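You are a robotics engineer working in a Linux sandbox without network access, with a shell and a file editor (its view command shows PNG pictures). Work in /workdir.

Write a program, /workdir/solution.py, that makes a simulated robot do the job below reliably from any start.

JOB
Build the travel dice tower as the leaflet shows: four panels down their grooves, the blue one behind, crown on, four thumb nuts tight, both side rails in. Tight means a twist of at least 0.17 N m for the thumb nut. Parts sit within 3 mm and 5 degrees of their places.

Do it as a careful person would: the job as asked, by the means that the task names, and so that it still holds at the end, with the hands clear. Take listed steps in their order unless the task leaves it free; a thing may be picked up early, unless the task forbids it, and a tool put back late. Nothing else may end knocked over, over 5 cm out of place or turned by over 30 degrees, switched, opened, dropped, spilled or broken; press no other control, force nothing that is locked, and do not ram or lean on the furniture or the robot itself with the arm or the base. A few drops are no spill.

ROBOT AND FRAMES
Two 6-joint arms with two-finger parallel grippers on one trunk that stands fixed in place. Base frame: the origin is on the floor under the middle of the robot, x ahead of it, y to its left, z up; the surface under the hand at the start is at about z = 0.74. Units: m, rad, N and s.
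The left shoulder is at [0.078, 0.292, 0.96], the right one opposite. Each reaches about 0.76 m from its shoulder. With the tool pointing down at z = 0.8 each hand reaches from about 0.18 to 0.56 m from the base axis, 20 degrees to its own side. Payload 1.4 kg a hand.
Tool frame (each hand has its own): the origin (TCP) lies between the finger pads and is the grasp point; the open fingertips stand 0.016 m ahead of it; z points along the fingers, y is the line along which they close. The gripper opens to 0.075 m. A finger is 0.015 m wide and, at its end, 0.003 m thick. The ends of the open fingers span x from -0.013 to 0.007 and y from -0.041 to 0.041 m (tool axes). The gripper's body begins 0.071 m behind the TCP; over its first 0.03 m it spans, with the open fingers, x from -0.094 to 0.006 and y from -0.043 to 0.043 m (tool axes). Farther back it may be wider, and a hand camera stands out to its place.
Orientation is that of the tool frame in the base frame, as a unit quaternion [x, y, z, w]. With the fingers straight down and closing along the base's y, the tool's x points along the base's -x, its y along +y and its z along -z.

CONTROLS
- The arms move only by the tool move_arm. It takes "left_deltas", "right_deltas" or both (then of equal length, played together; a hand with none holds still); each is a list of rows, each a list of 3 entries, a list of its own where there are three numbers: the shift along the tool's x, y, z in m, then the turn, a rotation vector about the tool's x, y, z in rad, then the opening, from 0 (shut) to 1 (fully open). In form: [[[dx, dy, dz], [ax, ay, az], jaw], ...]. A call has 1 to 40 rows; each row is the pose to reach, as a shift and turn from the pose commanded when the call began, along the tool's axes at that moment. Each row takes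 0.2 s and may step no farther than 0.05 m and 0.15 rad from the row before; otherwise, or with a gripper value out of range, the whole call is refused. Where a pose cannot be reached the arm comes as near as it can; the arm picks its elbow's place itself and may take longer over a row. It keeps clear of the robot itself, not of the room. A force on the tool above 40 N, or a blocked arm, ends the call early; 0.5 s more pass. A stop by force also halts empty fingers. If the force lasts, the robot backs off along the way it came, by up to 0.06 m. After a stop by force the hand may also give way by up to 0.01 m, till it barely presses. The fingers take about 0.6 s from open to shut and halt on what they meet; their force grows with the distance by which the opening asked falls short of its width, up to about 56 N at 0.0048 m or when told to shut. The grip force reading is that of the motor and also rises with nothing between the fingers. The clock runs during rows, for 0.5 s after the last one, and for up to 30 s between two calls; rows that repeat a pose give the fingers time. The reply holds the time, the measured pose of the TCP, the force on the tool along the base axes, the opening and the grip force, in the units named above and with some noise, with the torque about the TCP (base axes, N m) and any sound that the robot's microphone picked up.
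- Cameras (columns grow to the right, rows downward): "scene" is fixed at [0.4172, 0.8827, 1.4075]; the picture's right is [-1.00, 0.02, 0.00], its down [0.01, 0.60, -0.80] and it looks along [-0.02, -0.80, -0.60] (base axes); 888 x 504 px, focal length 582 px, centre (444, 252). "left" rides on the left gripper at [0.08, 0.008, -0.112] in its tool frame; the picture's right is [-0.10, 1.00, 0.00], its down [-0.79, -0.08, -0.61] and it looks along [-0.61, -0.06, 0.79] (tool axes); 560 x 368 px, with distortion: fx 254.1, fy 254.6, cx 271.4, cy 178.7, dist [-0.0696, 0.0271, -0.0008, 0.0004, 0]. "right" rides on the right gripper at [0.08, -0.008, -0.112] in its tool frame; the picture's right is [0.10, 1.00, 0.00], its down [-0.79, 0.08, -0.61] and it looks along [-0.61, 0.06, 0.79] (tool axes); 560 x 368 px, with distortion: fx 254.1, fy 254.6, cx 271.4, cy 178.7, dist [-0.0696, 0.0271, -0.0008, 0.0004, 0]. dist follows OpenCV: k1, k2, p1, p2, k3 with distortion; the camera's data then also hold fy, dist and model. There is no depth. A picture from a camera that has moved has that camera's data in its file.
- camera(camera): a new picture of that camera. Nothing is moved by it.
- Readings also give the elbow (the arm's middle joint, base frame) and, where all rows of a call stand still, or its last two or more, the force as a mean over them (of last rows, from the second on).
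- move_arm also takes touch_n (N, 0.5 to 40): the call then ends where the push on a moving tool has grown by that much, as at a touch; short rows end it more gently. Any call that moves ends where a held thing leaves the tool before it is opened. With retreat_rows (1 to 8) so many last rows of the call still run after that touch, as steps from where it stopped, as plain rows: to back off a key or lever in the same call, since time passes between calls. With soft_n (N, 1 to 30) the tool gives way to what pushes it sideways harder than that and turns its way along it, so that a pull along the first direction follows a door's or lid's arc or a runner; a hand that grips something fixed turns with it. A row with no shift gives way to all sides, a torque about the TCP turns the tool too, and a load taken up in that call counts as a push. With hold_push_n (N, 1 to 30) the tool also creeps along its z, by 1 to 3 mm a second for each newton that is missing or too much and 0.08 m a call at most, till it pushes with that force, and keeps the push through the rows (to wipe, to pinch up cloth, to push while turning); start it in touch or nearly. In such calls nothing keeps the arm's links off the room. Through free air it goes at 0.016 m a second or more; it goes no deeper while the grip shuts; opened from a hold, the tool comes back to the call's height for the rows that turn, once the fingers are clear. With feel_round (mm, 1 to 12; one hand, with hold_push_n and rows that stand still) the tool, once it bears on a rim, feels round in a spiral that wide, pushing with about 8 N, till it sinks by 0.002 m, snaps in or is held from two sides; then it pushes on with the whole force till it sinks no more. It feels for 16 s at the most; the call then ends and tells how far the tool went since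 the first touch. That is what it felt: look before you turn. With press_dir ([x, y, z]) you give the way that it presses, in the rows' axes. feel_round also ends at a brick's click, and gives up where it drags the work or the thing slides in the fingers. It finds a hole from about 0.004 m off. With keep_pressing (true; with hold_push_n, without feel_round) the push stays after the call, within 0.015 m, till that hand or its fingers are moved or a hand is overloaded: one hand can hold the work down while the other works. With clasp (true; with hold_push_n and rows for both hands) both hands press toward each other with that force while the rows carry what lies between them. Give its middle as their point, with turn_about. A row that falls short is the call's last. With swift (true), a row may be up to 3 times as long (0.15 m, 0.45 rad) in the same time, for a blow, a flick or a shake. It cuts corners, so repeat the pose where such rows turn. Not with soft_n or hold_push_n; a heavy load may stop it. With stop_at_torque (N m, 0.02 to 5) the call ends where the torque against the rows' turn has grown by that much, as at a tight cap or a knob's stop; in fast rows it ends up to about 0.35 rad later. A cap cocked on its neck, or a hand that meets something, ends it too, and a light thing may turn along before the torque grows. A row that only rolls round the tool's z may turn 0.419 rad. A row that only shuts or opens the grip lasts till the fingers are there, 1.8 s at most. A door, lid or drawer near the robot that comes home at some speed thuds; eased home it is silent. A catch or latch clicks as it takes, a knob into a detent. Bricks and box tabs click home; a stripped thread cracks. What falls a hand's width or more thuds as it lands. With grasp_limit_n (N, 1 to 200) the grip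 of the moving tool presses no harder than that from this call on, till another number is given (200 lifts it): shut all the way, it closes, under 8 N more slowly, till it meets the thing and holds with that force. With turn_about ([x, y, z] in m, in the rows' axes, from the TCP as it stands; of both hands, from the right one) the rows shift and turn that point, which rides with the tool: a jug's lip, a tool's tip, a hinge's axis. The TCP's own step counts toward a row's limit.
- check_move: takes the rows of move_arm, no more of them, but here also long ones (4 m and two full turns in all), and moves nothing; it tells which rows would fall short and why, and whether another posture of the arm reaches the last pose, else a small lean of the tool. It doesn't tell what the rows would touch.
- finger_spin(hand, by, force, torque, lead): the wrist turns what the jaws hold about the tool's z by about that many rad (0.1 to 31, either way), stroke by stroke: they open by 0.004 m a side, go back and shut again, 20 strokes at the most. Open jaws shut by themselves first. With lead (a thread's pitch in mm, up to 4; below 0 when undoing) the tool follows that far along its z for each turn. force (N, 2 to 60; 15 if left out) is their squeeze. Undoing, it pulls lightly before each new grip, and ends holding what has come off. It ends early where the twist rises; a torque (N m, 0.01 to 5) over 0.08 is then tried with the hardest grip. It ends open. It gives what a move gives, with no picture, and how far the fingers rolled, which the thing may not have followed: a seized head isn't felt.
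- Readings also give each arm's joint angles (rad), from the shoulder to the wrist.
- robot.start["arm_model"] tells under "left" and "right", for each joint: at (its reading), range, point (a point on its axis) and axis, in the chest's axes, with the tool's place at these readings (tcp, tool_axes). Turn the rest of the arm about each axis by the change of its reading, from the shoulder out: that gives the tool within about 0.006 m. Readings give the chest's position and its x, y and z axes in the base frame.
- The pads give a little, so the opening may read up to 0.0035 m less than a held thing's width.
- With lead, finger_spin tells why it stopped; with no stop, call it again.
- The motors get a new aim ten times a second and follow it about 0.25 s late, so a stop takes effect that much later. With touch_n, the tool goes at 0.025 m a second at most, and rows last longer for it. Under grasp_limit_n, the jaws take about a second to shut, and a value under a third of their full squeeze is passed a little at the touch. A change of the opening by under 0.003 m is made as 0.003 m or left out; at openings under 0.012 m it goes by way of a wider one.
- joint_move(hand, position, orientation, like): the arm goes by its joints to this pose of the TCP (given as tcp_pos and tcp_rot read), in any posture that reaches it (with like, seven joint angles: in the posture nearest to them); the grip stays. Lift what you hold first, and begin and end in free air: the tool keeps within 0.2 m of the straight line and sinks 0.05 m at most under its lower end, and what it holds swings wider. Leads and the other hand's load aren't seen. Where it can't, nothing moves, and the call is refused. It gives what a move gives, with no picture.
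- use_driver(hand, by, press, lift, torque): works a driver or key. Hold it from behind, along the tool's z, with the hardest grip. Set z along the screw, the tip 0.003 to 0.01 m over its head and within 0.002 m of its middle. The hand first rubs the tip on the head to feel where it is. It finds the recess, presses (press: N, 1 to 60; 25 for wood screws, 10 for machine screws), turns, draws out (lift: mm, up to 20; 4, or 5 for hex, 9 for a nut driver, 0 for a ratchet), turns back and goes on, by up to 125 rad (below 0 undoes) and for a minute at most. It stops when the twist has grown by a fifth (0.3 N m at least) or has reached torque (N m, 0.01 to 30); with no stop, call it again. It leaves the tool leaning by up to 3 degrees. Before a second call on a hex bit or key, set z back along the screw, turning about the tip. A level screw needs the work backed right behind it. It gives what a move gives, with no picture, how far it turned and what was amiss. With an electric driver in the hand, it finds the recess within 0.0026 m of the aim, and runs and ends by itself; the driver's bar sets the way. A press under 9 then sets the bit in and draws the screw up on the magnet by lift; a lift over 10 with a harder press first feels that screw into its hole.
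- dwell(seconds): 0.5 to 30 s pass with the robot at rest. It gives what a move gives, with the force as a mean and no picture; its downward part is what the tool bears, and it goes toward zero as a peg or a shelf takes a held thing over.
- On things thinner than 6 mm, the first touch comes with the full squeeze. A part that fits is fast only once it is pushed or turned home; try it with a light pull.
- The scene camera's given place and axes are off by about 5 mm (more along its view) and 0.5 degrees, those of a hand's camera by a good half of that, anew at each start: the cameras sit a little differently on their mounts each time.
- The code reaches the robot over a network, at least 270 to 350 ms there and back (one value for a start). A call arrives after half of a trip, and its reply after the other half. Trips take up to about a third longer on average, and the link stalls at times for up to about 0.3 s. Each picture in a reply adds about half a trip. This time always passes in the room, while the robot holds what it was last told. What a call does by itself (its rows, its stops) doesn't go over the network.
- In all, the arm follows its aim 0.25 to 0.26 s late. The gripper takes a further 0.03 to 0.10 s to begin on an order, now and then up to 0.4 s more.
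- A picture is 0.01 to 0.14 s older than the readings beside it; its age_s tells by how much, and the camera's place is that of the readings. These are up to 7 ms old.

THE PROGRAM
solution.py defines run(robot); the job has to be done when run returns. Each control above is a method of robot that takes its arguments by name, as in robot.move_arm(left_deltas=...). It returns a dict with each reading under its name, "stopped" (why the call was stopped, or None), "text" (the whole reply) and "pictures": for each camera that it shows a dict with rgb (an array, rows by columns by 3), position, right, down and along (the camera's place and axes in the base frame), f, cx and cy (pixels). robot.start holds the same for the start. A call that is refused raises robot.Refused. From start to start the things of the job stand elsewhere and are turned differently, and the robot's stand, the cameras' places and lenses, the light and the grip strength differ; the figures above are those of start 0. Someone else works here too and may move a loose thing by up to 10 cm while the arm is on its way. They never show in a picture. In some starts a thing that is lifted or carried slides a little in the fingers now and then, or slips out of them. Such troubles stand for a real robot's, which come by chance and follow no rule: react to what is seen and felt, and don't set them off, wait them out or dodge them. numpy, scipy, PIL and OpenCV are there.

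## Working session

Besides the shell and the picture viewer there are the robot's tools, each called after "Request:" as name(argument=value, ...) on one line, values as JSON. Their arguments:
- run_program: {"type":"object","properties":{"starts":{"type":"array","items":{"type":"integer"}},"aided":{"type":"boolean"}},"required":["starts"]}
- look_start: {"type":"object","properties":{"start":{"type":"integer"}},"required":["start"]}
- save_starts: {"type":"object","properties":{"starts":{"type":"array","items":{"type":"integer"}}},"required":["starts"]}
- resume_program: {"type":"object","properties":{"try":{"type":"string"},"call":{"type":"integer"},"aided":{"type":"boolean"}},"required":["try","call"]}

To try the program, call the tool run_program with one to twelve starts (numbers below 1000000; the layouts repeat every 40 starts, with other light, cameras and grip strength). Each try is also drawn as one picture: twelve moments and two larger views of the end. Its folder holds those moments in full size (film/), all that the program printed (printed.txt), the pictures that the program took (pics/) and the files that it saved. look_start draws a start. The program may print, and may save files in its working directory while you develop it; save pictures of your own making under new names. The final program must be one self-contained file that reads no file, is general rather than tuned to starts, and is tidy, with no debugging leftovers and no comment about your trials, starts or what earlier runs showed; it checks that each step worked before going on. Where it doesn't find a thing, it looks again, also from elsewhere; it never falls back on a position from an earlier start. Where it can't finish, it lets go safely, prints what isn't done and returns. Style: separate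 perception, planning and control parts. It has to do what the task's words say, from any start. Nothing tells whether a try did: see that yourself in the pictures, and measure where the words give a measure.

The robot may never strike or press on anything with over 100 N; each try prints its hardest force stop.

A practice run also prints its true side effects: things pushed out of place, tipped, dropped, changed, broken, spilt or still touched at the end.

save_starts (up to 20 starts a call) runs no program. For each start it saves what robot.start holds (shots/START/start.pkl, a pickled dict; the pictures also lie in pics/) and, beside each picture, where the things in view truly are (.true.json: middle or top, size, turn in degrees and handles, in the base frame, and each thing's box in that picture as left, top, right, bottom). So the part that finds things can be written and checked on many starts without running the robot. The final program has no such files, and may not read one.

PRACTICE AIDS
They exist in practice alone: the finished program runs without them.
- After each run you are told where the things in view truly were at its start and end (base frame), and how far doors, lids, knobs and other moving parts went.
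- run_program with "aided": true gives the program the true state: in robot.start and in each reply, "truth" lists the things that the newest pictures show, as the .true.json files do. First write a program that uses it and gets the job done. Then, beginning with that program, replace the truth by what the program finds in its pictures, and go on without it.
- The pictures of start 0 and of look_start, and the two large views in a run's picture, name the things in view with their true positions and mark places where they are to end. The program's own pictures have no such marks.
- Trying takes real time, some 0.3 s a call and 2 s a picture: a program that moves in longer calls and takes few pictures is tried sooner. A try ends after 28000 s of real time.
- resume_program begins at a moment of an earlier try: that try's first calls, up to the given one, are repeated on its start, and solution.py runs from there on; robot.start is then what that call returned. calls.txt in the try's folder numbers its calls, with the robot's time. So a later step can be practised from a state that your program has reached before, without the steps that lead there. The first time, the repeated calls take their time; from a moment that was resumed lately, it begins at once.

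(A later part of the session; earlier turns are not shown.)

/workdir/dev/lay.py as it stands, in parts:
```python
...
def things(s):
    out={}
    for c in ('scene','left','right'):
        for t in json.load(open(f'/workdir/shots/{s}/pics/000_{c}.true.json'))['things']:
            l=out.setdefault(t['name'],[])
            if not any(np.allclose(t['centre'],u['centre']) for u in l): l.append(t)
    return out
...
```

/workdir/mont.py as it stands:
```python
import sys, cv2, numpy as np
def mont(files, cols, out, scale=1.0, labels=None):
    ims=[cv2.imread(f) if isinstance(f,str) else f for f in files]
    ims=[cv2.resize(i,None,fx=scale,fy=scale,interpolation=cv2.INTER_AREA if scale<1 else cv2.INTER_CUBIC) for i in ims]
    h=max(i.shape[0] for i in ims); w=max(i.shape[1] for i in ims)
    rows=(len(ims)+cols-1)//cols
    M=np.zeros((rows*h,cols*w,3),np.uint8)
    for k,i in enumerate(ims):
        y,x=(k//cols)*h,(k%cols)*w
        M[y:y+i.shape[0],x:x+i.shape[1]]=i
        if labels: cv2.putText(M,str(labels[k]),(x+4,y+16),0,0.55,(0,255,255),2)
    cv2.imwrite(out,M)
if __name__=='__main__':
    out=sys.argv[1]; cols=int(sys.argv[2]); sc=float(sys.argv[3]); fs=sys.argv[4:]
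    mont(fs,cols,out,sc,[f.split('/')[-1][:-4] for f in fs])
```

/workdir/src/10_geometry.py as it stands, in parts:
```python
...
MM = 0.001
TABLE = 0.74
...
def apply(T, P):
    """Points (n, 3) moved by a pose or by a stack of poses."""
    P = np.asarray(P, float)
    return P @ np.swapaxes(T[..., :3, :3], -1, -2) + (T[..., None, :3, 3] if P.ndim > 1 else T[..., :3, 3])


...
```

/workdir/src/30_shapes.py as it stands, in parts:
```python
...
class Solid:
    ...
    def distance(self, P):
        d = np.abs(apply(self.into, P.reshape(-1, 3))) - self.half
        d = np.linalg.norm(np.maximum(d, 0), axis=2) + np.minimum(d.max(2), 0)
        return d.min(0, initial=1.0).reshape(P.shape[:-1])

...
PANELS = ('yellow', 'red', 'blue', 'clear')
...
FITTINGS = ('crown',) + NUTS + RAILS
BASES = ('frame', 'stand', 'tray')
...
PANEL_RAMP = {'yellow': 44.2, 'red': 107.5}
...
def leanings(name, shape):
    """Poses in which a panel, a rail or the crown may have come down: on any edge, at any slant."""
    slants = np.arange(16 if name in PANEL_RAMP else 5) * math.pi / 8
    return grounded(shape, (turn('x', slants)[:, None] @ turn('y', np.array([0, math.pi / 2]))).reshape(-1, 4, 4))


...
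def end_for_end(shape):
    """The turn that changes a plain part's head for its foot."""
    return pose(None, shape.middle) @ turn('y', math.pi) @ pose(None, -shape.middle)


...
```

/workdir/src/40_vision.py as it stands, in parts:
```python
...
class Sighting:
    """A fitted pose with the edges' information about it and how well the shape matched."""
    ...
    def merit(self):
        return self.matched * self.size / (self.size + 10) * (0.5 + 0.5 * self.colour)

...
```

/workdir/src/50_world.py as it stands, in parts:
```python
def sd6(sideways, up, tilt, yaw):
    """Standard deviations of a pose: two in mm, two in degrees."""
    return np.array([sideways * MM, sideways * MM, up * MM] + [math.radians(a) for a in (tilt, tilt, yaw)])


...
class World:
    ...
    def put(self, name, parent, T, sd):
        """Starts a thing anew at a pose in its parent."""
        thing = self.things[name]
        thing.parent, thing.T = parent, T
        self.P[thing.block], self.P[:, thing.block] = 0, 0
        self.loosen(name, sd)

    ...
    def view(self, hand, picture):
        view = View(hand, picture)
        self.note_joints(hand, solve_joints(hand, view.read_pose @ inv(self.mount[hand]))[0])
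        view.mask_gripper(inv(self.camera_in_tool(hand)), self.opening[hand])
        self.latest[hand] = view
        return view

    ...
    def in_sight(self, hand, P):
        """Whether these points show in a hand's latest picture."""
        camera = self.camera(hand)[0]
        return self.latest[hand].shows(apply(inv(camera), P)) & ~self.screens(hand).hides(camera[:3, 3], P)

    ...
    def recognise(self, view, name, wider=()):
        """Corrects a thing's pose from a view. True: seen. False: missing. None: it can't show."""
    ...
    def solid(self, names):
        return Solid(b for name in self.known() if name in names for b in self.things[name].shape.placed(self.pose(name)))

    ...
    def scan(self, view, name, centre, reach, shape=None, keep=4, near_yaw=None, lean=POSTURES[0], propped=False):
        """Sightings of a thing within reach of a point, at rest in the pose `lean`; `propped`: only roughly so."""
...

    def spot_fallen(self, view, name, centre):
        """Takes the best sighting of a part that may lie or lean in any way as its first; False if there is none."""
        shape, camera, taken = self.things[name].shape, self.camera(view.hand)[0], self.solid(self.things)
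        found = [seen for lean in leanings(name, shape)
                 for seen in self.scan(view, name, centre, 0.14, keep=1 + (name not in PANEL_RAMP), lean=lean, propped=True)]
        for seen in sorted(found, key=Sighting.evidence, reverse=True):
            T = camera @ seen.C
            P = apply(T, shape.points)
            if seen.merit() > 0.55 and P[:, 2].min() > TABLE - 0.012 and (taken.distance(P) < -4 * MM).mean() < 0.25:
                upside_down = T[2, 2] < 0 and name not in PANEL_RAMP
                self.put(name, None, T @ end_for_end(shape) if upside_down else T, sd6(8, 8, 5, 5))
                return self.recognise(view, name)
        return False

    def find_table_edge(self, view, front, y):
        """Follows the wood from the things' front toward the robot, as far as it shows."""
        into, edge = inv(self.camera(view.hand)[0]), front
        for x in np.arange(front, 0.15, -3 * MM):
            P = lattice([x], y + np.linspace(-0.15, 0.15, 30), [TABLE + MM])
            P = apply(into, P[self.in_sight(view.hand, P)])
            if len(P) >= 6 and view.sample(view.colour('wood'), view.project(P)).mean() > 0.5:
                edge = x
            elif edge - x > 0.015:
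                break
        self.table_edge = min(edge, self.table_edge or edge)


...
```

```bash
cd /workdir && cat src/40_vision.py
```

```text
# ======================================================================
# Perception
# ======================================================================

COLOURS = {  # from the logarithms of red, green and blue, with the fingers taken as grey
    'green': lambda r, g, b: ramp(g - r, 0.2, 0.4) * ramp(g - b, 0.0, 0.12),
    'blue': lambda r, g, b: ramp(b - r, 0.15, 0.4) * ramp(b - g, 0.1, 0.25),
    'red': lambda r, g, b: ramp(r - g, 0.25, 0.5) * ramp(b - g, -0.22, -0.08),
    'yellow': lambda r, g, b: ramp(1.9 * g - b - 0.9 * r, 0.25, 0.5) * ramp(r - g, -0.1, 0.05),
    'brass': lambda r, g, b: ramp(1.9 * g - b - 0.9 * r, 0.3, 0.55) * ramp(g - b, 0.45, 0.7) * ramp(r - g, -0.1, 0.05),
    'wood': lambda r, g, b: ramp(r - b, 0.24, 0.4) * ramp(r - g, 0.07, 0.14),
    'brown': lambda r, g, b: ramp(r - g, 0.06, 0.13),
    'plain': lambda r, g, b: 1 - COLOURS['wood'](r, g, b),
}


class View:
    """A hand camera's picture, with its lens and the part of it that the gripper leaves free."""

    def __init__(self, hand, picture):
        self.hand, self.rgb = hand, np.asarray(picture['rgb'], np.float32) / 255
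        self.height, self.width = self.rgb.shape[:2]
        self.focal = np.array([picture['f'], picture.get('fy', picture['f'])], float)
        self.centre = np.array([picture['cx'], picture['cy']], float) - 0.5
        self.dist = np.array(picture.get('dist', np.zeros(5)), float)
        u, _, vt = np.linalg.svd(np.column_stack([picture['right'], picture['down'], picture['along']]))
        self.read_pose = pose(u @ vt, picture['position'])
        self.glare = ramp(cv2.blur(self.rgb.max(2), (3, 3)), 0.8, 0.88)
        self.rgb *= 0.42 / max(float(np.median(self.rgb[:self.height // 2])), 0.02)
        self.tone = np.sqrt(self.rgb)
        self.free = np.ones((self.height, self.width), np.uint8)
        self.white = np.zeros(3, np.float32)
        self.cache = {}

    def mask_gripper(self, tool, opening):
        """Leaves out the gripper (tool: its pose in the camera) and takes its grey as white."""
        covered = np.zeros_like(self.free)
        for P in gripper_hulls(opening):
            uv = np.clip(self.project(apply(tool, P)), -2000, 2000)
            cv2.fillConvexPoly(covered, cv2.convexHull(np.rint(uv).astype(np.int32)), 1)
        self.free = 1 - cv2.dilate(covered, np.ones((5, 5), np.uint8))
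        logs = np.log(self.rgb[cv2.erode(covered, np.ones((15, 15), np.uint8)) > 0] + 0.02)
        self.white = np.median(logs - logs.mean(1, keepdims=True), 0)
        self.cache = {}

    def project(self, P):
        depth = np.maximum(P[..., 2], 1e-3)
        x, y = P[..., 0] / depth, P[..., 1] / depth
        k1, k2, p1, p2, k3 = self.dist
        r2 = np.minimum(x * x + y * y, 4.0)
        g = 1 + r2 * (k1 + r2 * (k2 + r2 * k3))
        return np.stack([x * g + 2 * p1 * x * y + p2 * (r2 + 2 * x * x),
                         y * g + p1 * (r2 + 2 * y * y) + 2 * p2 * x * y], -1) * self.focal + self.centre

    def sample(self, image, uv, layer=None):
        """The image's values at these pixels; 0 off the picture and on the gripper."""
        u, v = np.rint(uv[..., 0]), np.rint(uv[..., 1])
        inside = (u > 2) & (u < self.width - 3) & (v > 2) & (v < self.height - 3)
        u, v = np.where(inside, u, 0).astype(int), np.where(inside, v, 0).astype(int)
        return (image[v, u] if layer is None else image[layer, v, u]) * (inside & (self.free[v, u] > 0))

    def shows(self, P):
        """Whether points (in the camera) fall on the free part of the picture."""
        return (self.sample(self.free, self.project(P)) > 0) & (P[..., 2] > 0.02)

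    def colour(self, name):
        if name not in self.cache:
            logs = np.log(cv2.GaussianBlur(self.rgb, (0, 0), 0.8) + 0.02) - self.white
            self.cache[name] = COLOURS[name](*cv2.split(logs))
        return self.cache[name]

    def edge_layers(self, blur):
        """How much edge there is near each pixel, for each of twelve directions."""
        if 'edges' not in self.cache:
            tone = cv2.GaussianBlur(self.tone, (0, 0), 0.8)
            grey = tone.mean(2, keepdims=True)
            tone = np.concatenate([grey * 3 ** 0.5, 2 * (tone - grey)], 2)
            gx, gy = cv2.Sobel(tone, -1, 1, 0, scale=0.125), cv2.Sobel(tone, -1, 0, 1, scale=0.125)
            a, b = (gx * gx - gy * gy).sum(2), 2 * (gx * gy).sum(2)
            power, angle = np.hypot(a, b), np.arctan2(b, a)
            power = power / (power + 0.045 ** 2) * self.free
            self.cache['edges'] = [power * np.exp(3 * (np.cos(angle - k * math.pi / 6) - 1)) for k in range(12)]
        if blur not in self.cache:
            wide = int(4 * blur + 6) | 1
            self.cache[blur] = np.stack([cv2.GaussianBlur(e, (0, 0), blur) - cv2.blur(cv2.blur(e, (wide, wide)), (wide, wide))
                                         for e in self.cache['edges']]) * np.float32(1.5 + blur)
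        return self.cache[blur]

    def nearest_edges(self, uv, normal, reach):
        """For each point: the offset (px) along its normal to the likeliest edge, and that edge's weight."""
        s = np.arange(-2 * reach - 2, 2 * reach + 3) * 0.5
        along = np.column_stack([normal[:, 1], -normal[:, 0]])
        profile = 0
        for t in (-1.2, 0, 1.2):
            X = (uv[:, None] + s[:, None] * normal[:, None] + t * along[:, None]).astype(np.float32)
            profile = profile + cv2.remap(self.tone, X[..., 0], X[..., 1], cv2.INTER_CUBIC, borderMode=cv2.BORDER_REPLICATE) / 3
        step = profile[:, 2:] - profile[:, :-2]
        grey = step.mean(2, keepdims=True)
        m = np.sqrt(3 * grey[..., 0] ** 2 + 4 * ((step - grey) ** 2).sum(2))
        inner, s = m[:, 1:-1], s[2:-2]
        peak = (inner >= m[:, :-2]) & (inner > m[:, 2:]) & (inner > 0.02)
        rank = np.where(peak, np.sqrt(inner) * np.exp(-0.5 * (s / (0.6 * reach)) ** 2), 0)
        i, k = np.arange(len(uv)), rank.argmax(1)
        a, b, c = m[i, k], m[i, k + 1], m[i, k + 2]
        offset = s[k] + 0.25 * np.clip((a - c) / np.minimum(a - 2 * b + c, -1e-6), -1, 1)
        return offset, np.where(rank[i, k] > 0, np.minimum(b / 0.1, 1.0), 0)


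class Fit:
    """Fits one shape to one view. Poses are the shape's in the camera; `others` may hide it."""

    def __init__(self, view, shape, others, rng):
        self.view, self.shape, self.others, self.rng = view, shape, others, rng

    def unhidden(self, C, P, inner=False):
        """With `inner`, a point inside the shape stands for the surface in front of it."""
        seen = ~self.shape.hides(inv(C)[:3, 3], P) | (inner and self.shape.distance(P) < 0)
        seen[seen] = ~self.others.hides(np.zeros(3), apply(C, P[seen]))
        return seen

    def outline(self, C):
        """The visible edge points with their directions, pixels, normals and weights."""
        P, D = self.shape.edges(inv(C)[:3, 3])
        Pc = apply(C, P)
        uv = self.view.project(Pc)
        tangent = self.view.project(apply(C, P + self.shape.step * D)) - uv
        length = np.linalg.norm(tangent, axis=1)
        seen = self.view.shows(Pc) & (length > 0.3)
        seen[seen] = self.unhidden(C, P[seen])
        normal = tangent[seen, ::-1] * (-1, 1) / length[seen, None]
        return P[seen], D[seen], uv[seen], normal, np.minimum(1, length[seen] / 2.5)

    def colour_scores(self, C, poses):
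        score = np.zeros(len(poses))
        for colour, P, gain in self.shape.patches:
            P = P[self.unhidden(C, P, True)]
            if len(P):
                score += gain * self.view.sample(self.view.colour(colour), self.view.project(apply(poses, P))).mean(1)
        return score

    def scores(self, C, poses, blur, count):
        """How well each pose explains the picture, going by what is visible at the pose C."""
        P, D = self.shape.edges(inv(C)[:3, 3])
        pick = self.rng.permutation(len(P))[:4 * count]
        pick = pick[self.unhidden(C, P[pick])][:count]
        if len(pick) < 8:
            return np.zeros(len(poses))
        uv = self.view.project(apply(poses, P[pick]))
        tangent = self.view.project(apply(poses, P[pick] + MM * D[pick])) - uv
        layer = np.rint(np.arctan2(tangent[..., 0], -tangent[..., 1]) * 12 / math.pi).astype(int) % 12
        weight = np.linalg.norm(tangent, axis=2)
        edges = (self.view.sample(self.view.edge_layers(blur), uv, layer) * weight).sum(1) / (weight.sum(1) + 1e-9)
        return edges + self.colour_scores(C, poses)

    def search(self, C, cov, blurs, count=200):
        """A cross-entropy search round the pose C, whose twist has this covariance."""
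        mean, spread, stiff = np.zeros(6), cov, np.linalg.inv(cov)
        centre = pose(None, self.shape.middle)
        to_centre = adjoint(inv(centre))

        def posed(x):
            return C @ centre @ twist(to_centre @ x) @ inv(centre)
        for blur in blurs:
            X = mean + self.rng.standard_normal((count, 6)) @ np.linalg.cholesky(spread).T
            score = self.scores(posed(mean), np.array([posed(x) for x in X]), blur, 200) - 0.002 * (X @ stiff * X).sum(1)
            best = X[np.argsort(-score)[:count // 10]]
            spread = 0.7 * (best - mean).T @ (best - mean) / len(best) + 0.15 * spread
            mean = best[:len(best) // 2].mean(0)
        return posed(mean)

    def refine(self, C, expected, cov, reaches=(3, 2, 2)):
        """Robust least squares on the edges, from C and held loosely to the expected pose."""
        stiff = 0.1 * np.linalg.inv(cov)
        for reach in reaches:
            P, _, uv, normal, share = self.outline(C)
            if len(P) < 12:
                return None
            offset, weight = self.view.nearest_edges(uv, normal, reach)
            Pc = apply(C, P)
            G = np.column_stack([((self.view.project(Pc + 1e-5 * C[:3, k]) - uv) * normal).sum(1) for k in range(3)]) / 1e-5
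            J, x, home = np.hstack([G, np.cross(P, G)]), np.zeros(6), untwist(inv(C) @ expected)
            for _ in range(6):
                W = share * weight / (1 + ((offset - J @ x) / (0.2 * reach + 0.1)) ** 2) ** 2
                H = J.T @ (J * W[:, None])
                x = np.linalg.solve(H + stiff, J.T @ (W * offset) + stiff @ home)
            C = C @ twist(x)
        rest = offset - J @ x
        matched = share * (np.abs(rest) < 0.7) * ramp(weight, 0.15, 0.4)
        return Sighting(C, H, J.T @ (W * rest), matched.sum() / share.sum(), share.sum(), self.colour_share(C))

    def colour_share(self, C):
        """How much of the shape's own colour, or glare, shows where it should (1 if that is not in view)."""
        view, values = self.view, []
        for colour, P, gain in self.shape.patches:
            P = apply(C, P[self.unhidden(C, P, True)])
            uv = view.project(P[view.shows(P)])
            if gain > 0:
                values += list(np.maximum(view.sample(view.colour(colour), uv), 0.8 * view.sample(view.glare, uv)))
        return float(np.mean(values)) if len(values) > 2 else 1.0

    def best(self, C, cov, tries=2):
        """The best fit near an expected pose."""
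        corners = self.shape.corners[apply(C, self.shape.corners)[:, 2] > 0.03]
        if not len(corners):
            return None
        uv = self.view.project(apply(C, corners))
        moves = [self.view.project(apply(C @ twist(0.01 * x), corners)) - uv for x in np.linalg.cholesky(cov).T]
        doubt = 100 * np.median(np.linalg.norm(moves, axis=(0, 2)))
        blurs = [b for b in (6, 6, 4, 4, 2.5, 2.5, 1.5, 1.5) if b < max(2.6, 0.8 * doubt)]
        starts = [C] + [self.search(C, 1.5 * cov, blurs) for _ in range(tries if doubt > 1.0 else 0)]
        found = [s for s in (self.refine(start, C, cov) for start in starts) if s]
        return max(found, key=Sighting.merit, default=None)


class Sighting:
    """A fitted pose with the edges' information about it and how well the shape matched."""

    def __init__(self, C, information, gradient, matched, size, colour):
        self.C, self.information, self.gradient = C, information, gradient
        self.matched, self.size, self.colour = matched, size, colour

    def merit(self):
        return self.matched * self.size / (self.size + 10) * (0.5 + 0.5 * self.colour)

    def evidence(self):
        """Unlike the merit, this grows with the length of edge that the shape explains."""
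        return max(self.matched - 0.45, 0) * self.size * (0.5 + 0.5 * self.colour)
```

```bash
cd /workdir && cat src/30_shapes.py
```

```text
# ---------------------------------------------------------------------- shapes

def box(x, y, z, T=None):
    """A box from its spans in mm, as (pose of its middle, half sizes)."""
    low, high = np.sort(np.array([x, y, z], float) * MM).T
    middle = pose(None, (low + high) / 2)
    return (middle if T is None else T @ middle), (high - low) / 2


class Solid:
    """A union of boxes."""

    def __init__(self, boxes):
        self.boxes = list(boxes)
        self.into = inv(np.array([b[0] for b in self.boxes]).reshape(-1, 4, 4))
        self.half = np.array([b[1] for b in self.boxes]).reshape(-1, 1, 3)

    def placed(self, T):
        return [(T @ middle, half) for middle, half in self.boxes]

    def distance(self, P):
        d = np.abs(apply(self.into, P.reshape(-1, 3))) - self.half
        d = np.linalg.norm(np.maximum(d, 0), axis=2) + np.minimum(d.max(2), 0)
        return d.min(0, initial=1.0).reshape(P.shape[:-1])

    def hides(self, eye, P):
        origin = apply(self.into, eye[None])
        way = apply(self.into, P) - origin
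        way[np.abs(way) < 1e-9] = 1e-9
        half = self.half - 0.05 * MM
        a, b = (-half - origin) / way, (half - origin) / way
        enter, leave = np.minimum(a, b).max(2), np.maximum(a, b).min(2)
        end = 1 - 0.4 * MM / np.linalg.norm(P - eye, axis=1)
        return ((enter < leave) & (enter < end) & (leave > 0)).any(0)


class Shape(Solid):
    """A solid with what a camera sees of it: points on its edges, and patches of known colour.

    Lines, rings and rods are in mm. `core` boxes hide things but show no edges of their own.
    """

    def __init__(self, boxes=(), core=(), lines=(), rings=(), rods=(), patches=(), step=3.0):
        super().__init__(list(boxes) + list(core))
        self.step, self.rods = step * MM, np.array(rods, float) * MM
        self.patches = [(colour, np.asarray(P, float) * MM, gain) for colour, P, gain in patches]
        edges = [self._box_edge(T, half, axis, u, v) for T, half in boxes
                 for axis in range(3) for u in (-1, 1) for v in (-1, 1)]
        for line in lines:
            line = np.array(line, float) * MM
            edges += [self._line(a, b) for a, b in zip(line, line[1:])]
        for x, y, z, radius in rings:
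            t = np.linspace(0, 2 * math.pi, max(10, int(6 * radius / step)), endpoint=False)
            edges.append((np.column_stack([x + radius * np.cos(t), y + radius * np.sin(t), z + 0 * t]) * MM,
                          np.column_stack([-np.sin(t), np.cos(t), 0 * t])))
        self.points, self.tangents = (np.vstack(a) for a in zip(*edges))
        self.corners = lattice(*zip(self.points.min(0), self.points.max(0)))
        self.middle = self.corners.mean(0)
        self.extent = self.corners[-1] - self.middle
        self.radius = np.linalg.norm(self.extent)

    def _line(self, a, b):
        length = np.linalg.norm(b - a)
        n = max(2, int(length / self.step))
        return a + np.outer((np.arange(n) + 0.5) / n, b - a), np.tile((b - a) / length, (n, 1))

    def _box_edge(self, T, half, axis, u, v):
        """One edge of a box, without the stretches where another box goes on flush."""
        i, j = (axis + 1) % 3, (axis + 2) % 3
        U, V, along = u * T[:3, i], v * T[:3, j], T[:3, axis] * half[axis]
        middle = T[:3, 3] + U * half[i] + V * half[j]
        P, D = self._line(middle - along, middle + along)
        beside, above, across = (self.distance(P + 0.2 * MM * d) < 0 for d in (U - V, V - U, U + V))
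        real = ~(beside | above | across) | ((beside ^ above) & across)
        return P[real], D[real]

    def edges(self, eye):
        """Edge points and their directions, with the rods' outlines as seen from the eye."""
        P, D = [self.points], [self.tangents]
        for x, y, radius, low, high in self.rods:
            toward = math.atan2(eye[1] - y, eye[0] - x)
            graze = math.acos(min(1, radius / max(math.hypot(eye[0] - x, eye[1] - y), 1e-6)))
            for a in (toward - graze, toward + graze):
                u, v = x + radius * math.cos(a), y + radius * math.sin(a)
                points, tangents = self._line(np.array([u, v, low]), np.array([u, v, high]))
                P.append(points)
                D.append(tangents)
        return np.vstack(P), np.vstack(D)


# The kit's measures in mm. Every part has its origin under its middle; the frame's x points to the felt.
TOWER_X, POST, POST_TOP, STUD_TOP, BASE_TOP, PANEL_TOP = -54.4, 45.0, 152.5, 172.5, 16.5, 152.0
SLOT_X, SLOT_Y, SLOT_FLOOR, STAND_TOP = 53.0, 45.1, 11.0, 26.0
PANEL_HALF, CROWN_HALF, CROWN_HEIGHT, CROWN_HOLE = 39.5, 59.0, 12.0, 31.0
NUT_RADIUS, NUT_HEIGHT, NUT_TRAVEL, RAIL_HALF, RAIL_HEIGHT, TRAY_FLOOR = 11.55, 15.0, 6.0, 48.0, 30.0, 6.0
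STUDS = [(TOWER_X + u * POST, v * POST) for u in (-1, 1) for v in (-1, 1)]
PANELS = ('yellow', 'red', 'blue', 'clear')
NUTS = ('nut 1', 'nut 2', 'nut 3', 'nut 4')
RAILS = ('rail 1', 'rail 2')
FITTINGS = ('crown',) + NUTS + RAILS
BASES = ('frame', 'stand', 'tray')
PANEL_HEIGHT = {'yellow': 102.0, 'red': 134.0, 'blue': 134.0, 'clear': 134.0}
PANEL_RAMP = {'yellow': 44.2, 'red': 107.5}


def mm_pose(x, y, z, degrees=0):
    return flat(x * MM, y * MM, z * MM, math.radians(degrees))


IN_STAND = {'yellow': mm_pose(-58, -30, 8) @ turn('x', 0.035), 'red': mm_pose(58, 55, 8) @ turn('x', 0.035),
            'blue': mm_pose(-58, 55, 8), 'clear': mm_pose(58, -30, 8)}
SEAT = {'yellow': mm_pose(TOWER_X + POST, 0, PANEL_TOP - 102, -90), 'red': mm_pose(TOWER_X - POST, 0, PANEL_TOP - 134, 90),
        'blue': mm_pose(TOWER_X, POST, PANEL_TOP - 134), 'clear': mm_pose(TOWER_X, -POST, PANEL_TOP - 134, 180),
        'crown': mm_pose(TOWER_X, 0, POST_TOP),
        **{name: mm_pose(x, y, POST_TOP + CROWN_HEIGHT) for name, (x, y) in zip(NUTS, STUDS)},
        **{name: mm_pose(SLOT_X, s * SLOT_Y, SLOT_FLOOR) for name, s in zip(RAILS, (-1, 1))}}
NUT_REST = mm_pose(TOWER_X + POST, 0, POST_TOP + CROWN_HEIGHT)
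# The ways in which a nut comes to rest: upright, leaning on its boss and rim, on its rim, upside down.
POSTURES = np.array([np.eye(4), mm_pose(-5.9, 0, 4.6) @ turn('y', 0.715), mm_pose(-9, 0, NUT_RADIUS) @ turn('y', math.pi / 2),
                     mm_pose(0, 0, NUT_HEIGHT) @ turn('y', math.pi)])
TILTED = (1, 2)


def posture_of(T):
    return np.abs(POSTURES[:, 2, 2] - T[2, 2]).argmin()


def level(T):
    """The level pose under a thing at rest; for a tilted nut, x runs along the nut's axis."""
    return T @ inv(POSTURES[posture_of(T)])


def leanings(name, shape):
    """Poses in which a panel, a rail or the crown may have come down: on any edge, at any slant."""
    slants = np.arange(16 if name in PANEL_RAMP else 5) * math.pi / 8
    return grounded(shape, (turn('x', slants)[:, None] @ turn('y', np.array([0, math.pi / 2]))).reshape(-1, 4, 4))


def grounded(shape, turns):
    """A shape's poses when it is turned so, with its middle over the origin and its lowest point at its height."""
    T = turns @ pose(None, -shape.middle)
    return shift(0, 0, -apply(T, shape.points)[..., 2].min(1)) @ T


def end_for_end(shape):
    """The turn that changes a plain part's head for its foot."""
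    return pose(None, shape.middle) @ turn('y', math.pi) @ pose(None, -shape.middle)


def span(low, high, count):
    return np.linspace(low, high, count)


def frame_shape(fitted=()):
    """The frame; `fitted` holds boxes of parts that hide some of it."""
    top = (SLOT_FLOOR, BASE_TOP)
    boxes = [box((-120, 120), (-68.1, 68.1), (0, SLOT_FLOOR)), box((-120, 4.5), (-68.1, 68.1), top),
             box((101.5, 120), (-68.1, 68.1), top), box((4.5, 101.5), (-39.6, 39.6), top),
             box((4.5, 101.5), (50.7, 68.1), top), box((4.5, 101.5), (-50.7, -68.1), top),
             box((105.1, 114.8), (-49.8, 49.8), (BASE_TOP, 39.8)),
             box((-85, 0), (-33.3, 33.3), (-4, 0), mm_pose(-14.2, 0, 18.0) @ turn('y', 0.33))]
    for u, v in itertools.product((-1, 1), repeat=2):
        post = mm_pose(TOWER_X + u * POST, v * POST, 0)
        for x, y, z in [((-5, 10), (-5, 10), POST_TOP), ((-10, -5), (3, 10), POST_TOP),
                        ((3, 10), (-10, -5), POST_TOP), ((-10, -3), (-10, -3), POST_TOP)] + [((-3, 3), (-10, -5), 50)] * (u > 0):
            boxes.append(box(u * np.array(x), v * np.array(y), (BASE_TOP, z), post))
    felt = [(105.1, -38.1, 18.5), (-6.8, -38.1, 18.5), (-6.8, 38.1, 18.5), (105.1, 38.1, 18.5)]
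    posts = np.vstack([lattice([x - 10.5, x + 10.5], [y + 5 * np.sign(y)], span(40, 150, 3)) for x, y in STUDS])
    studs = [box((x - 2.1, x + 2.1), (y - 2.1, y + 2.1), (POST_TOP, STUD_TOP - 1)) for x, y in STUDS]
    return Shape(boxes, core=studs + list(fitted), lines=[felt], rings=[(x, y, STUD_TOP, 1.6) for x, y in STUDS],
                 rods=[(x, y, 3.05, POST_TOP + 2, STUD_TOP - 3) for x, y in STUDS],
                 patches=[('green', lattice(span(5, 98, 6), span(-31, 31, 5), [19]), 0.5),
                          ('green', lattice(span(5, 115, 6), [-52, 52], [19]), -0.3),
                          ('wood', posts, 0.05)])


def panel_boxes(name, T=None):
    T = np.eye(4) if T is None else T
    boxes = [box((-PANEL_HALF, PANEL_HALF), (-2.5, 2.5), (0, PANEL_HEIGHT[name]), T)]
    if name in PANEL_RAMP:
        boxes.append(box((-33, 33), (-53, 1), (-3.5, 0), T @ mm_pose(0, -2.5, PANEL_RAMP[name]) @ turn('x', 0.418)))
    return boxes


def panel_faces(name):
    return lattice(span(-33, 33, 5), [0], span(25, PANEL_HEIGHT[name] - 4, 6))


def panel_shape(name):
    return Shape(panel_boxes(name), patches=[(name, panel_faces(name), 0.3)] * (name != 'clear'), step=2.5)


def stand_shape(filled=()):
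    """The stand; while it is looked for, with the coloured panels that it holds."""
    boxes, patches = [box((-115, 115), (-85, 85), (0, STAND_TOP))], []
    for name in filled:
        boxes += panel_boxes(name, IN_STAND[name])
        patches.append((name, apply(IN_STAND[name], panel_faces(name) * MM) / MM, 0.25))
    slots = [apply(IN_STAND[name], np.array([(-40.5, y, 18), (40.5, y, 18)]) * MM) / MM
             for name in PANELS for y in (-3.2, 3.2)]
    return Shape(boxes, lines=slots, patches=patches)


def tray_shape():
    wall = (TRAY_FLOOR, 13)
    boxes = [box((-140, 140), (-107.5, 107.5), (0, TRAY_FLOOR))]
    for s in (-1, 1):
        boxes += [box((s * 140, s * 134), (-107.5, 107.5), wall), box((-134, 134), (s * 107.5, s * 101.5), wall)]

    def rim(x, y, z):
        return np.vstack([lattice(span(-x, x, 7), [-y, y], [z]), lattice([-x, x], span(-y, y, 6), [z])])
    return Shape(boxes, patches=[('wood', rim(124, 91, 6.5), -0.4), ('plain', rim(152, 120, 0.5), -0.4)], step=4)


def crown_shape():
    o, i, z = CROWN_HALF, CROWN_HOLE, (0, CROWN_HEIGHT)
    boxes = [box((s * o, s * i), (-o, o), z) for s in (-1, 1)] + [box((-i, i), (s * o, s * i), z) for s in (-1, 1)]
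    top = lattice(span(-52, 52, 8), span(-52, 52, 8), [CROWN_HEIGHT - 2])
    return Shape(boxes, rings=[(u * POST, v * POST, CROWN_HEIGHT, 3.4) for u in (-1, 1) for v in (-1, 1)],
                 patches=[('brown', top[np.abs(top[:, :2]).max(1) > 35], 0.2)], step=2.5)


def nut_shape():
    core = [box((-10.9, 10.9), (-2.9, 2.9), (3.3, NUT_HEIGHT - 0.1), turn('z', k * math.pi / 6)) for k in range(6)]
    core += [box((-6.2, 6.2), (-2.6, 2.6), (0.1, 3.3), turn('z', k * math.pi / 4)) for k in range(4)]
    t = np.arange(8) * math.pi / 4

    def ring(radius, z):
        return np.column_stack([radius * np.cos(t), radius * np.sin(t), np.full(8, z)])
    return Shape(core=core, rods=[(0, 0, NUT_RADIUS, 4, NUT_HEIGHT - 1)], step=1.5,
                 rings=[(0, 0, NUT_HEIGHT, NUT_RADIUS), (0, 0, NUT_HEIGHT, 3.1), (0, 0, 3.2, NUT_RADIUS), (0, 0, 0, 7), (0, 0, 0, 3.1)],
                 patches=[('brass', np.vstack([ring(7, 13), ring(7, 8)]), 0.6), ('brass', ring(22, 0), -0.2)])


def rail_shape():
    faces = lattice(span(-44, 44, 6), [0], [10, 18, 26])
    ends = lattice([-53, 53], [-2, 2], [10, 18, 26])
    return Shape([box((-RAIL_HALF, RAIL_HALF), (-5, 5), (0, RAIL_HEIGHT))], step=2,
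                 patches=[('brown', faces, 0.4), ('brown', ends, -0.12)])


def finger_shape():
    """The outline of the fully open fingers as the hand's own camera sees it."""
    lines = [[(-14.7, 37.5, 5), (-37.55, 37.5, -30)], [(4.89, 38.37, 16), (4.89, 39.57, 16)],
             [(4.89, 41.57, 11), (6, 44.35, -10), (6, 47.22, -18), (8, 53.42, -38)]]
    return Shape(lines=[np.array(line) * (1, s, 1) for line in lines for s in (-1, 1)], step=1)


def gripper_boxes(opening, T):
    """Boxes that hide what lies behind a gripper from the other hand's camera."""
    half = opening / MM / 2
    boxes = [box((-96, 10), (-48, 48), (-68, -210), T), box((10, 115), (-25, 25), (-92, -150), T)]
    for s in (-1, 1):
        for x, out, z in [((-14, 7), 6, (0, 17)), ((-26, 7), 10, (-16, 0)), ((-42, 9), 18, (-38, -16)), ((-60, 11), 30, (-68, -38))]:
            boxes.append(box(x, (s * (half - 0.5), s * (half + out)), z, T))
    return boxes


def gripper_hulls(opening):
    """Corners of convex pieces that cover the gripper in its own camera's picture."""
    tip = [(5, 0, 16), (5, 4, 16), (-10, 0, 13), (-15, 0, 5), (6, 8, -12), (-26, 0, -12)]
    root = [(6, 8, -12), (-26, 0, -12), (-55, 0, -56), (10, 0, -64), (10, 30, -64), (8, 17, -38)]
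    fingers = [(np.array(piece) + (0, opening / MM / 2, 0)) * (1, s, 1) for piece in (tip, root) for s in (-1, 1)]
    return [P * MM for P in fingers + [lattice([-94, -30, 12], [-60, 0, 60], [-62, -100])]]
```

```bash
cd /workdir && cat src/70_control.py; cat dev/t28.py; cat dev/drops.py; cat dev/x_pdrop2.py
```

```text
# ======================================================================
# Control
# ======================================================================

class Trouble(Exception):
    """A step went wrong in a way that another try may mend."""


HARDEST_GRIP = 200
HOME = {hand: shift(0.28, 0.4 * SIDE[hand], 1.0) @ hand_down(0, 0.1) for hand in SIDE}


class Arms:
    """Moves the arms to true poses. The joints are soft, so each aim is set off by what the arm lagged before."""

    def __init__(self, robot, world):
        self.robot, self.world, self.read = robot, world, {}
        self._note(robot.start)
        self.aim = dict(self.read)
        self.lag = {hand: np.eye(4) for hand in SIDE}
        self.jaw = {hand: OPENING for hand in SIDE}

    def _note(self, reply, moved=None, detour=0.0):
        self.reply = reply
        for hand in SIDE:
            self.read[hand] = pose(Rotation.from_quat(reply[hand + '_tcp_rot']).as_matrix(), reply[hand + '_tcp_pos'])
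            self.world.note_joints(hand, solve_joints(hand, self.read[hand])[0], detour * (hand == moved))
            self.world.opening[hand] = reply[hand + '_grip_width']

    def picture(self, hand):
        return self.robot.camera(camera=hand)['pictures'][hand]

    def target(self, hand):
        """The true pose that the tool was last sent to."""
        return self.world.chain(hand, solve_joints(hand, self.aim[hand] @ inv(self.lag[hand]))[0])[6]

    def sync(self, hand):
        """Takes the place where the tool has come to rest as the one that it was sent to."""
        self.lag[hand] = inv(self.read[hand]) @ self.aim[hand]

    def _send(self, hand, aims, jaws, detour=0.0, **options):
        for first in range(0, len(aims), 40):
            part = list(zip(aims, jaws))[first:first + 40]
            steps = [untwist(inv(self.aim[hand]) @ aim) for aim, _ in part]
            rows = [[d[:3].tolist(), d[3:].tolist(), float(np.clip(jaw / OPENING, 0, 1))] for d, (_, jaw) in zip(steps, part)]
            try:
                reply = self.robot.move_arm(**{hand + '_deltas': rows}, **options)
            except self.robot.Refused as refusal:
                raise Trouble(f'the {hand} arm refused a move: {refusal}')
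            self._note(reply, hand, detour)
            self.aim[hand], self.jaw[hand] = part[-1]
            if reply['stopped'] or 'out of reach' in reply['text']:
                self.aim[hand], self.lag[hand] = self.read[hand], np.eye(4)
                if 'torque' in (reply['stopped'] or '') and 'stop_at_torque' in options:
                    self.jaw[hand] = part[0][1]
                    return
                raise Trouble(f'the {hand} arm stopped: {reply["stopped"] or "out of reach"}')

    def _play(self, hand, q, jaws=None, **options):
        jaws = np.broadcast_to(self.jaw[hand] if jaws is None else jaws, len(q))
        aims, widths, stride = [self.aim[hand]], [], 3 if options.get('swift') else 1
        for aim, jaw in zip(within_reach(hand, links(hand, q)[6] @ self.lag[hand]), jaws):
            rows = through([aims[-1], aim], 0.048 * stride, 0.145 * stride)
            aims, widths = aims + rows, widths + [jaw] * len(rows)
        self._send(hand, aims[1:], widths, np.linalg.norm(q - self.world.q[hand], axis=1).max(), **options)

    def follow(self, hand, poses, jaws=None, **options):
        """Takes the tool through true poses, one in each fifth of a second."""
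        q, slack = self.world.joints_for(hand, within_reach(hand, np.array(poses), self.world.joints_for))
        if slack.min() < -3 * MM:
            raise Trouble(f'the {hand} arm does not reach that far')
        self._play(hand, q, jaws, **options)

    def slide(self, hand, *poses, step=12 * MM, jaw=None):
        """Takes the tool along straight ways."""
        self.follow(hand, through([self.target(hand), *poses], step, min(0.12, 10 * step)), jaw)

    def settle(self, hand, T, lever=0.0, within=0.8 * MM, rise=7 * MM):
        """Comes down on a pose, again and again until the readings agree with it."""
        for attempt in range(4):
            self.sync(hand)
            self.follow(hand, through([self.target(hand), shift(0, 0, rise) @ T], 10 * MM, 0.1)
                        + [shift(0, 0, rise * k) @ T for k in (1, 0.7, 0.4, 0.15, 0, 0)])
            distance, angle = apart(self.world.pose(hand), T)
            if distance + 0.5 * lever * angle < within * (1 + 0.3 * attempt):
                break
        if distance > 6 * MM:
            raise Trouble(f'the {hand} hand does not get to its place')
        self.sync(hand)

    def travel(self, hand, q, but=(), jaw=None):
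        """Goes to these joint readings by a free way; False if there is none."""
        room = Room(self.world, hand, but, max(self.world.opening[hand], jaw or 0))
        nodes = None if room.gaps(q[None])[0] < 0 else find_path(room, self.world.q[hand], q, self.world.rng)
        if nodes is None:
            return False
        rows = []
        for a, b in zip(nodes, nodes[1:]):
            line = joint_line(a, b, 0.02)
            tools = links(hand, line)[6]
            pace = np.clip(room.gaps(line)[1:] / 0.04, 0.3, 1)[:, None] * (0.036, 0.13)
            time = np.r_[0, np.cumsum((np.array([apart(A, B) for A, B in zip(tools, tools[1:])]) / pace).max(1))]
            ticks = np.linspace(0, time[-1], math.ceil(time[-1]) + 1)[1:]
            rows += list(np.column_stack([np.interp(ticks, time, joint) for joint in line.T])) + [b]
        self.lag[hand] = np.eye(4)
        self._play(hand, np.array(rows + [q]), jaw)
        distance, angle = apart(self.aim[hand], self.read[hand])
        if distance > 0.02 or angle > 0.1:
            self.aim[hand] = self.read[hand]
            raise Trouble(f'the {hand} arm fell short')
        self.aim[hand] = between(self.aim[hand], self.read[hand], 3)[0]
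        self.sync(hand)
        return True

    def go(self, hand, q, but=(), jaw=None):
        """As travel; the other hand makes way if it must."""
        if not self.travel(hand, q, but, jaw):
            self.park(OTHER[hand])
            if not self.travel(hand, q, but, jaw):
                raise Trouble(f'the {hand} arm has no free way')

    def rise(self, hand):
        """Lifts a hand straight up toward the height of the kit's top, as far as it has reach and room."""
        T = self.target(hand)
        poses = shift(0, 0, np.arange(0, max(0.97 - T[2, 3], 0.005), 0.012)) @ T
        q, slack = self.world.joints_for(hand, poses)
        gaps = Room(self.world, hand).gaps(q)
        count = np.argmin(np.r_[(slack > 0) & (gaps > min(gaps[0], 8 * MM) - 2 * MM), False])
        if count > 1:
            self.follow(hand, poses[1:count])

    def park(self, hand):
        q = solve_joints(hand, HOME[hand])[0]
        if np.abs(q - self.world.q[hand]).max() > 0.1 and not self.travel(hand, q):
            raise Trouble(f'the {hand} arm has no free way home')

    def grip(self, hand, width):
        self._send(hand, [self.aim[hand]] * 2, [width] * 2, grasp_limit_n=HARDEST_GRIP)
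        return self.world.opening[hand]
exec(open('/workdir/dev/off.py').read()); exec(open('/workdir/dev/drops.py').read())
for run,name in [DROPS[int(k)] for k in sys.argv[1:]]:
    ns=pics_after(run,name); c=np.array(truth_of(run,name,ns[-1])['centre'])
    w,v=snap(run,ns[1]); t=time.process_time(); sh=w.things[name].shape
    for b in BASES: w.recognise(v,b,NUDGED)
    r=w.spot_fallen(v,name,c); print(run,name,r,'%.0fs'%(time.process_time()-t))
    if not r: continue
    print('  at',apply(w.pose(name),sh.middle),'tilt',math.degrees(math.acos(w.pose(name)[2,2])))
    for h in SIDE: w.q[h]=solve_joints(h,HOME[h])[0]
    for k in range(3):
        t=time.process_time(); hand,g,s,T=choose_rescue(w,name)
        if hand is None: print('  none','%.0fs'%(time.process_time()-t)); break
        tool=w.pose(name)@g@s
        print('  ',hand,'grip',g[:3,3]*1e3,g[:3,2],'slant %.2f'%s[2,1],'tool z',tool[:3,2],'leave',None if T is None else ((T@inv(g))[:3,3],(T@inv(g))[:3,2],T[:3,2]),'%.0fs'%(time.process_time()-t),flush=True)
        if T is None: print('   fit',rate_for_tower(w,name,g)); break
        w.put(name,None,T@inv(g),sd6(1,1,1,1))
# picture numbers after each drop of run 029
DROPS=[('029_start5149','red'),('029_start6152','blue'),('029_start7154','clear'),('029_start8156','yellow'),('029_start10157','blue'),('029_start11158','clear'),('029_start14138','blue')]
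def pics_after(run,name):
    d='/workdir/runs/'+run; n=pickle.load(open(d+'/ck_dropped_%s.pkl'%name.replace(' ','_'),'rb'))[0]
    ns=sorted(int(f[-8:-4]) for f in _g.glob(d+'/p[0-9]*.png'))
    return [k for k in ns if k>n][:4]
def truth_of(run,name,n):
    L=pickle.load(open('/workdir/runs/'+run+'/calls.pkl','rb')); out=None
    for e in L:
        t=[x for x in e['r'].get('truth') or [] if name in x['name']]
        if t and e['n']<=n: out=t[0]
    return out

# ---- dev: drop one panel and let the program recover
import re as _re
_S = int(_re.search(r'start(\d+)', _os.getcwd())[1])
_K = _S // 1000 % 100            # 1000*k + layout: which panel, and in which row
_PANEL = PANELS[_K % 4]; _ROW = (0, 3, 8, 14)[_K // 4 % 4]
_steps = Builder.steps
Builder.steps = lambda b: [s for s in _steps(b) if s[1] in (None, 'frame') + PANELS[:_K % 4 + 1]]
_send = Arms._send; _lifted = {} if not RESUME or 'recover' not in RESUME[0] else {_PANEL: 9}
def _send2(a, hand, aims, jaws, detour=0.0, **o):
    name = _SPY.b.holding(hand)
    if name == _PANEL and len(aims) > 3 and _lifted.get(name, 0) < 9:
        _lifted[name] = _lifted.get(name, 0) + 1
        if _ROW == 0 or _lifted[name] == 2:
            _lifted[name] = 9; k = len(aims) - 2 if _ROW == 0 else min(_ROW, len(aims) - 3)
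            w = WIDTH[kind_of(name)] + 0.004
            try: _send(a, hand, aims[:k + 1], list(jaws[:k - 1]) + [w] * 2, detour, **o)
            except Trouble: pass
            a.grip(hand, 0.02)
            raise Trouble('dropped on purpose')
    _send(a, hand, aims, jaws, detour, **o)
Arms._send = _send2
_cr = choose_rescue
def choose_rescue(w, name):
    r = _cr(w, name); sh = w.things[name].shape
    print('rescue', name, apply(w.pose(name), sh.middle), w.pose(name)[:3, 2], [(x['centre'], x.get('tilt')) for x in _SPY.truth or [] if name in x['name']],
          r[0], *([] if r[0] is None else [r[1][:3, 3], r[1][:3, 2], 'slant %.2f' % r[2][2, 1], None if r[3] is None else (r[3] @ inv(r[1]))[:3, 3]]), loud=True)
    return r
choose_rescue_ = choose_rescue
```

```bash
cd /workdir && python - <<'E'
from dev.ed import *
cut(50, "    def spot_fallen(", "    def find_table_edge(", '''    def spot_fallen(self, view, name, centre):
        """Takes the best sighting of a part that may lie or lean in any way as its first; False if there is none."""
        shape, camera = self.things[name].shape, self.camera(view.hand)[0]
        bases, parts = self.solid(BASES), self.solid(PANELS + FITTINGS)
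        found = [seen for lean in leanings(name, shape)
                 for seen in self.scan(view, name, centre, 0.14, keep=1 + (name not in PANEL_RAMP), lean=lean, propped=True)]
        for seen in sorted(found, key=Sighting.evidence, reverse=True):
            T = camera @ seen.C
            P = apply(T, shape.points)
            taken = (bases.distance(P) < -4 * MM) | (parts.distance(P) < 4 * MM) | ~self.in_sight(view.hand, P)
            if seen.merit() > 0.55 and seen.colour > 0.5 and P[:, 2].min() > TABLE - 0.012 and taken.mean() < 0.5:
                upside_down = T[2, 2] < 0 and name not in PANEL_RAMP
                self.put(name, None, T @ end_for_end(shape) if upside_down else T, sd6(8, 8, 5, 5))
                return self.recognise(view, name)
        return False

''')
E
cat dev/off.py; ls runs/030_start9042 | tail -20; grep -n "rescue\|fit the" runs/030_start9042/log.txt | head -20
```

```text
# offline helpers: exec this file
import glob as _g, sys, pickle, time, os
for _f in sorted(_g.glob('/workdir/src/*.py')): exec(compile(open(_f).read(),_f,'exec'))
sys.path[:0]=['/workdir','/workdir/dev']
from mont import mont
np.set_printoptions(precision=3,suppress=True,linewidth=190)
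def draw(view, items, sc=2, crop=None, gamma=0.7):
    im=(255*np.clip(view.rgb[:,:,::-1]*1.1,0,1)**gamma).astype(np.uint8)
    im[(cv2.dilate(view.free,np.ones((3,3),np.uint8))-view.free)>0]=(255,200,0)
    im=cv2.resize(im,None,fx=sc,fy=sc,interpolation=cv2.INTER_CUBIC)
    for uv,col in items:
        for u,v in (uv+0.5)*sc-0.5:
            if abs(u)<9999 and abs(v)<9999: cv2.circle(im,(int(round(u*16)),int(round(v*16))),11,col,-1,cv2.LINE_AA,4)
    if crop: im=im[crop[1]*sc:crop[3]*sc,crop[0]*sc:crop[2]*sc]
    return np.ascontiguousarray(im[::-1,::-1])
def marks(w,view,name,C=None,shape=None):
    f=w.fitter(view,name,shape); P,D,uv,n,sh=f.outline(w.expect(view.hand,name)[0] if C is None else C)
    if not len(P): return []
    off,wt=view.nearest_edges(uv,n,2); g=(abs(off)<0.7)&(wt>0)
    return [(uv[g],(0,255,0)),(uv[~g],(0,0,255))]
def overlay(w,view,names=None,**kw): return draw(view,[m for n in (names or w.known()) for m in marks(w,view,n)],**kw)
def start_of(s): return pickle.load(open(f'/workdir/shots/{s}/start.pkl','rb'))
def snap(run,n):
    """World and view as they were at picture call n of a run dir (glob)."""
    d=_g.glob('/workdir/runs/'+run)[0]; S=pickle.load(open(d+'/p%04d.pkl'%n,'rb')); w=World(start_of(0))
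    w.charted=True; w.x,w.P,w.q,w.opening,w.mount,w.table_edge=S['x'],S['P'],S['q'],S['opening'],S['mount'],S['edge']
    for k,(p,T) in S['things'].items(): w.things[k].parent,w.things[k].T=p,T
    pic=dict(S['e']['pic'],rgb=cv2.imread(d+'/p%04d.png'%n)[:,:,::-1])
    return w,w.view(S['e']['kw']['camera'],pic)
def at_call(run,pic,n):
    """World of picture call `pic` with the arms as read after call n."""
    w,v=snap(run,pic); d=_g.glob('/workdir/runs/'+run)[0]
    e=[e for e in pickle.load(open(d+'/calls.pkl','rb')) if e['n']==n][0]['r']
    for h in SIDE: w.q[h]=np.delete(e[h+'_joint angles'],2); w.opening[h]=e[h+'_grip_width']
    return w
def nearest(w,hand,but=()):
    B=hand_balls(w.opening[hand]); P,r=arm_balls(w.chain(hand,w.q[hand]),B); lab=['arm%d'%i for i in range(9)]+[str((b*1e3).round().astype(int)) for b in B]
    for n in w.known():
        if w.root(n)!=hand and n not in but:
            g=w.things[n].shape.distance(apply(inv(w.pose(n)),P))-r
            if g.min()<0.02: print('  ',n,'%.1f'%(g.min()*1e3),lab[g.argmin()])
    g=surroundings(w).distance(P)-r; print('   fixed %.1f'%(g.min()*1e3),lab[g.argmin()])
p0347.png
p0349.pkl
p0349.png
p0351.pkl
p0351.png
p0353.pkl
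p0353.png
p0355.pkl
p0355.png
p0357.pkl
p0357.png
p0359.pkl
p0359.png
p0361.pkl
p0361.png
p0363.pkl
p0363.png
pics
printed.txt
solution.py
48:[50 164s] ===== fit the yellow
74:[81 236s] ===== fit the red
80:[93 264s] fit the red: dropped on purpose
379:[138 517s] fit the red: the red was not found
425:[153 593s] rescue red [0.5714 0.2619 0.8168] [ 0.0177 -0.0034 -0.9998] [([0.76, 0.186, 0.766], 90), ([0.694, 0.477, 0.79], None)] left [-0.031  0.     0.008] [ 0.9808 -0.      0.1951] slant -0.30 [0.4176 0.4465 0.7805]
434:[171 637s] fit the red: the red is not where it was put
710:[201 873s] rescue red [0.6752 0.5125 0.7974] [-0.0054  0.96   -0.28  ] [([0.76, 0.186, 0.766], 90), ([0.694, 0.477, 0.79], None)] None
711:[201 873s] fit the red: the fallen red cannot be taken up
1013:[265 1265s] fit the red: the red was not found
1305:[320 1602s] fit the red: the red was not found
1587:[363 1972s] fit the red: the red was not found
1588:[363 1972s] NOT DONE fit the red
```

```bash
cd /workdir && python - <<'E'
from dev.ed import *
sub(50, '''            taken = (bases.distance(P) < -4 * MM) | (parts.distance(P) < 4 * MM) | ~self.in_sight(view.hand, P)
            if seen.merit() > 0.55 and seen.colour > 0.5 and P[:, 2].min() > TABLE - 0.012 and taken.mean() < 0.5:
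''', '''            taken = (bases.distance(P) < -4 * MM) | (parts.distance(P) < 4 * MM)
            if seen.merit() > 0.55 and seen.colour > 0.5 and P[:, 2].min() > TABLE - 0.012 and taken.mean() < 0.22:
''')
E
sed -n 400,426p runs/030_start9042/log.txt | cut -c1-170; grep -n "rescue" runs/030_start4146/log.txt | cut -c1-250; grep -n "rescue\|fit the" runs/030_start13044/log.txt | cut -c1-200
```

```text
[148 562s]   scan red 
[148 562s]   scan red 
[148 562s]   scan red 
[148 562s]   scan red 0.65
[148 562s]   scan red 
[148 562s]   scan red 
[148 562s]   scan red 
[148 562s]   scan red 
[148 562s]   scan red 0.43
[148 562s]   scan red 
[148 562s]   scan red 
[148 562s]   scan red 
[148 562s]   scan red 
[148 562s]   scan red 
[148 562s]   scan red 
[148 562s]   scan red 
[148 562s]   scan red 
[148 562s]   scan red 
[148 562s]   scan red 
[148 562s]   see l red True (0.58 n141 c1.0 s0) moved 1.2 0.6 0.3s
[149 562s]   see l red True (0.59 n148 c1.0 s0) moved 0.1 0.2 0.0s
[151 589s]   see l frame True (0.81 n153 c1.0 s1) moved 0.0 0.0 0.2s
[151 589s]   see l red False (0.49 n147 c1.0 s6) moved 0.0 0.0 0.2s
[153 593s]   see l frame True (0.80 n142 c1.0 s3) moved 0.0 0.0 0.2s
[153 593s]   see l red True (0.52 n177 c1.0 s8) moved 2.4 0.4 0.2s
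[153 593s] rescue red [0.5714 0.2619 0.8168] [ 0.0177 -0.0034 -0.9998] [([0.76, 0.186, 0.766], 90), ([0.694, 0.477, 0.79], None)] left [-0.031  0.     0.008] [ 0.9808 -0.
[155 601s]   see l red True (0.82 n58 c1.0 s9) moved 0.8 0.4 0.2s
600:[124 656s] rescue yellow [0.4668 0.1516 0.809 ] [ 0.0416  0.0025 -0.9991] [] right [-0.031  0.     0.008] [ 0.9808 -0.      0.1951] slant -0.30 [ 0.4904 -0.1186  0.7805]
606:[134 692s] rescue yellow [0.4667 0.1529 0.8095] [ 0.0422  0.0058 -0.9991] [] None
612:[141 713s] rescue yellow [0.4666 0.1531 0.809 ] [ 0.0406  0.0055 -0.9992] [] right [-0.031  0.     0.008] [ 0.7071 -0.      0.7071] slant 0.30 [ 0.4653 -0.1337  0.7805]
618:[151 747s] rescue yellow [0.4665 0.1533 0.8088] [ 0.0402  0.006  -0.9992] [] right [-0.031  0.     0.008] [ 0.7071 -0.      0.7071] slant 0.30 [ 0.5462 -0.1333  0.7805]
624:[161 781s] rescue yellow [0.4664 0.1536 0.8088] [ 0.0405  0.009  -0.9991] [([-0.076, 0.266, 0.047], 90)] right [-0.031  0.     0.008] [ 0.7071 -0.      0.7071] slant 0.30 [ 0.5337 -0.0543  0.7805]
49:[48 159s] ===== fit the yellow
74:[77 225s] ===== fit the red
80:[87 250s] fit the red: dropped on purpose
379:[125 489s] fit the red: the red was not found
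678:[161 753s] fit the red: the red was not found
973:[192 1004s] fit the red: the red was not found
1264:[220 1252s] fit the red: the red was not found
1570:[262 1557s] fit the red: the red was not found
1866:[293 1841s] fit the red: the red was not found
1867:[293 1841s] NOT DONE fit the red
```

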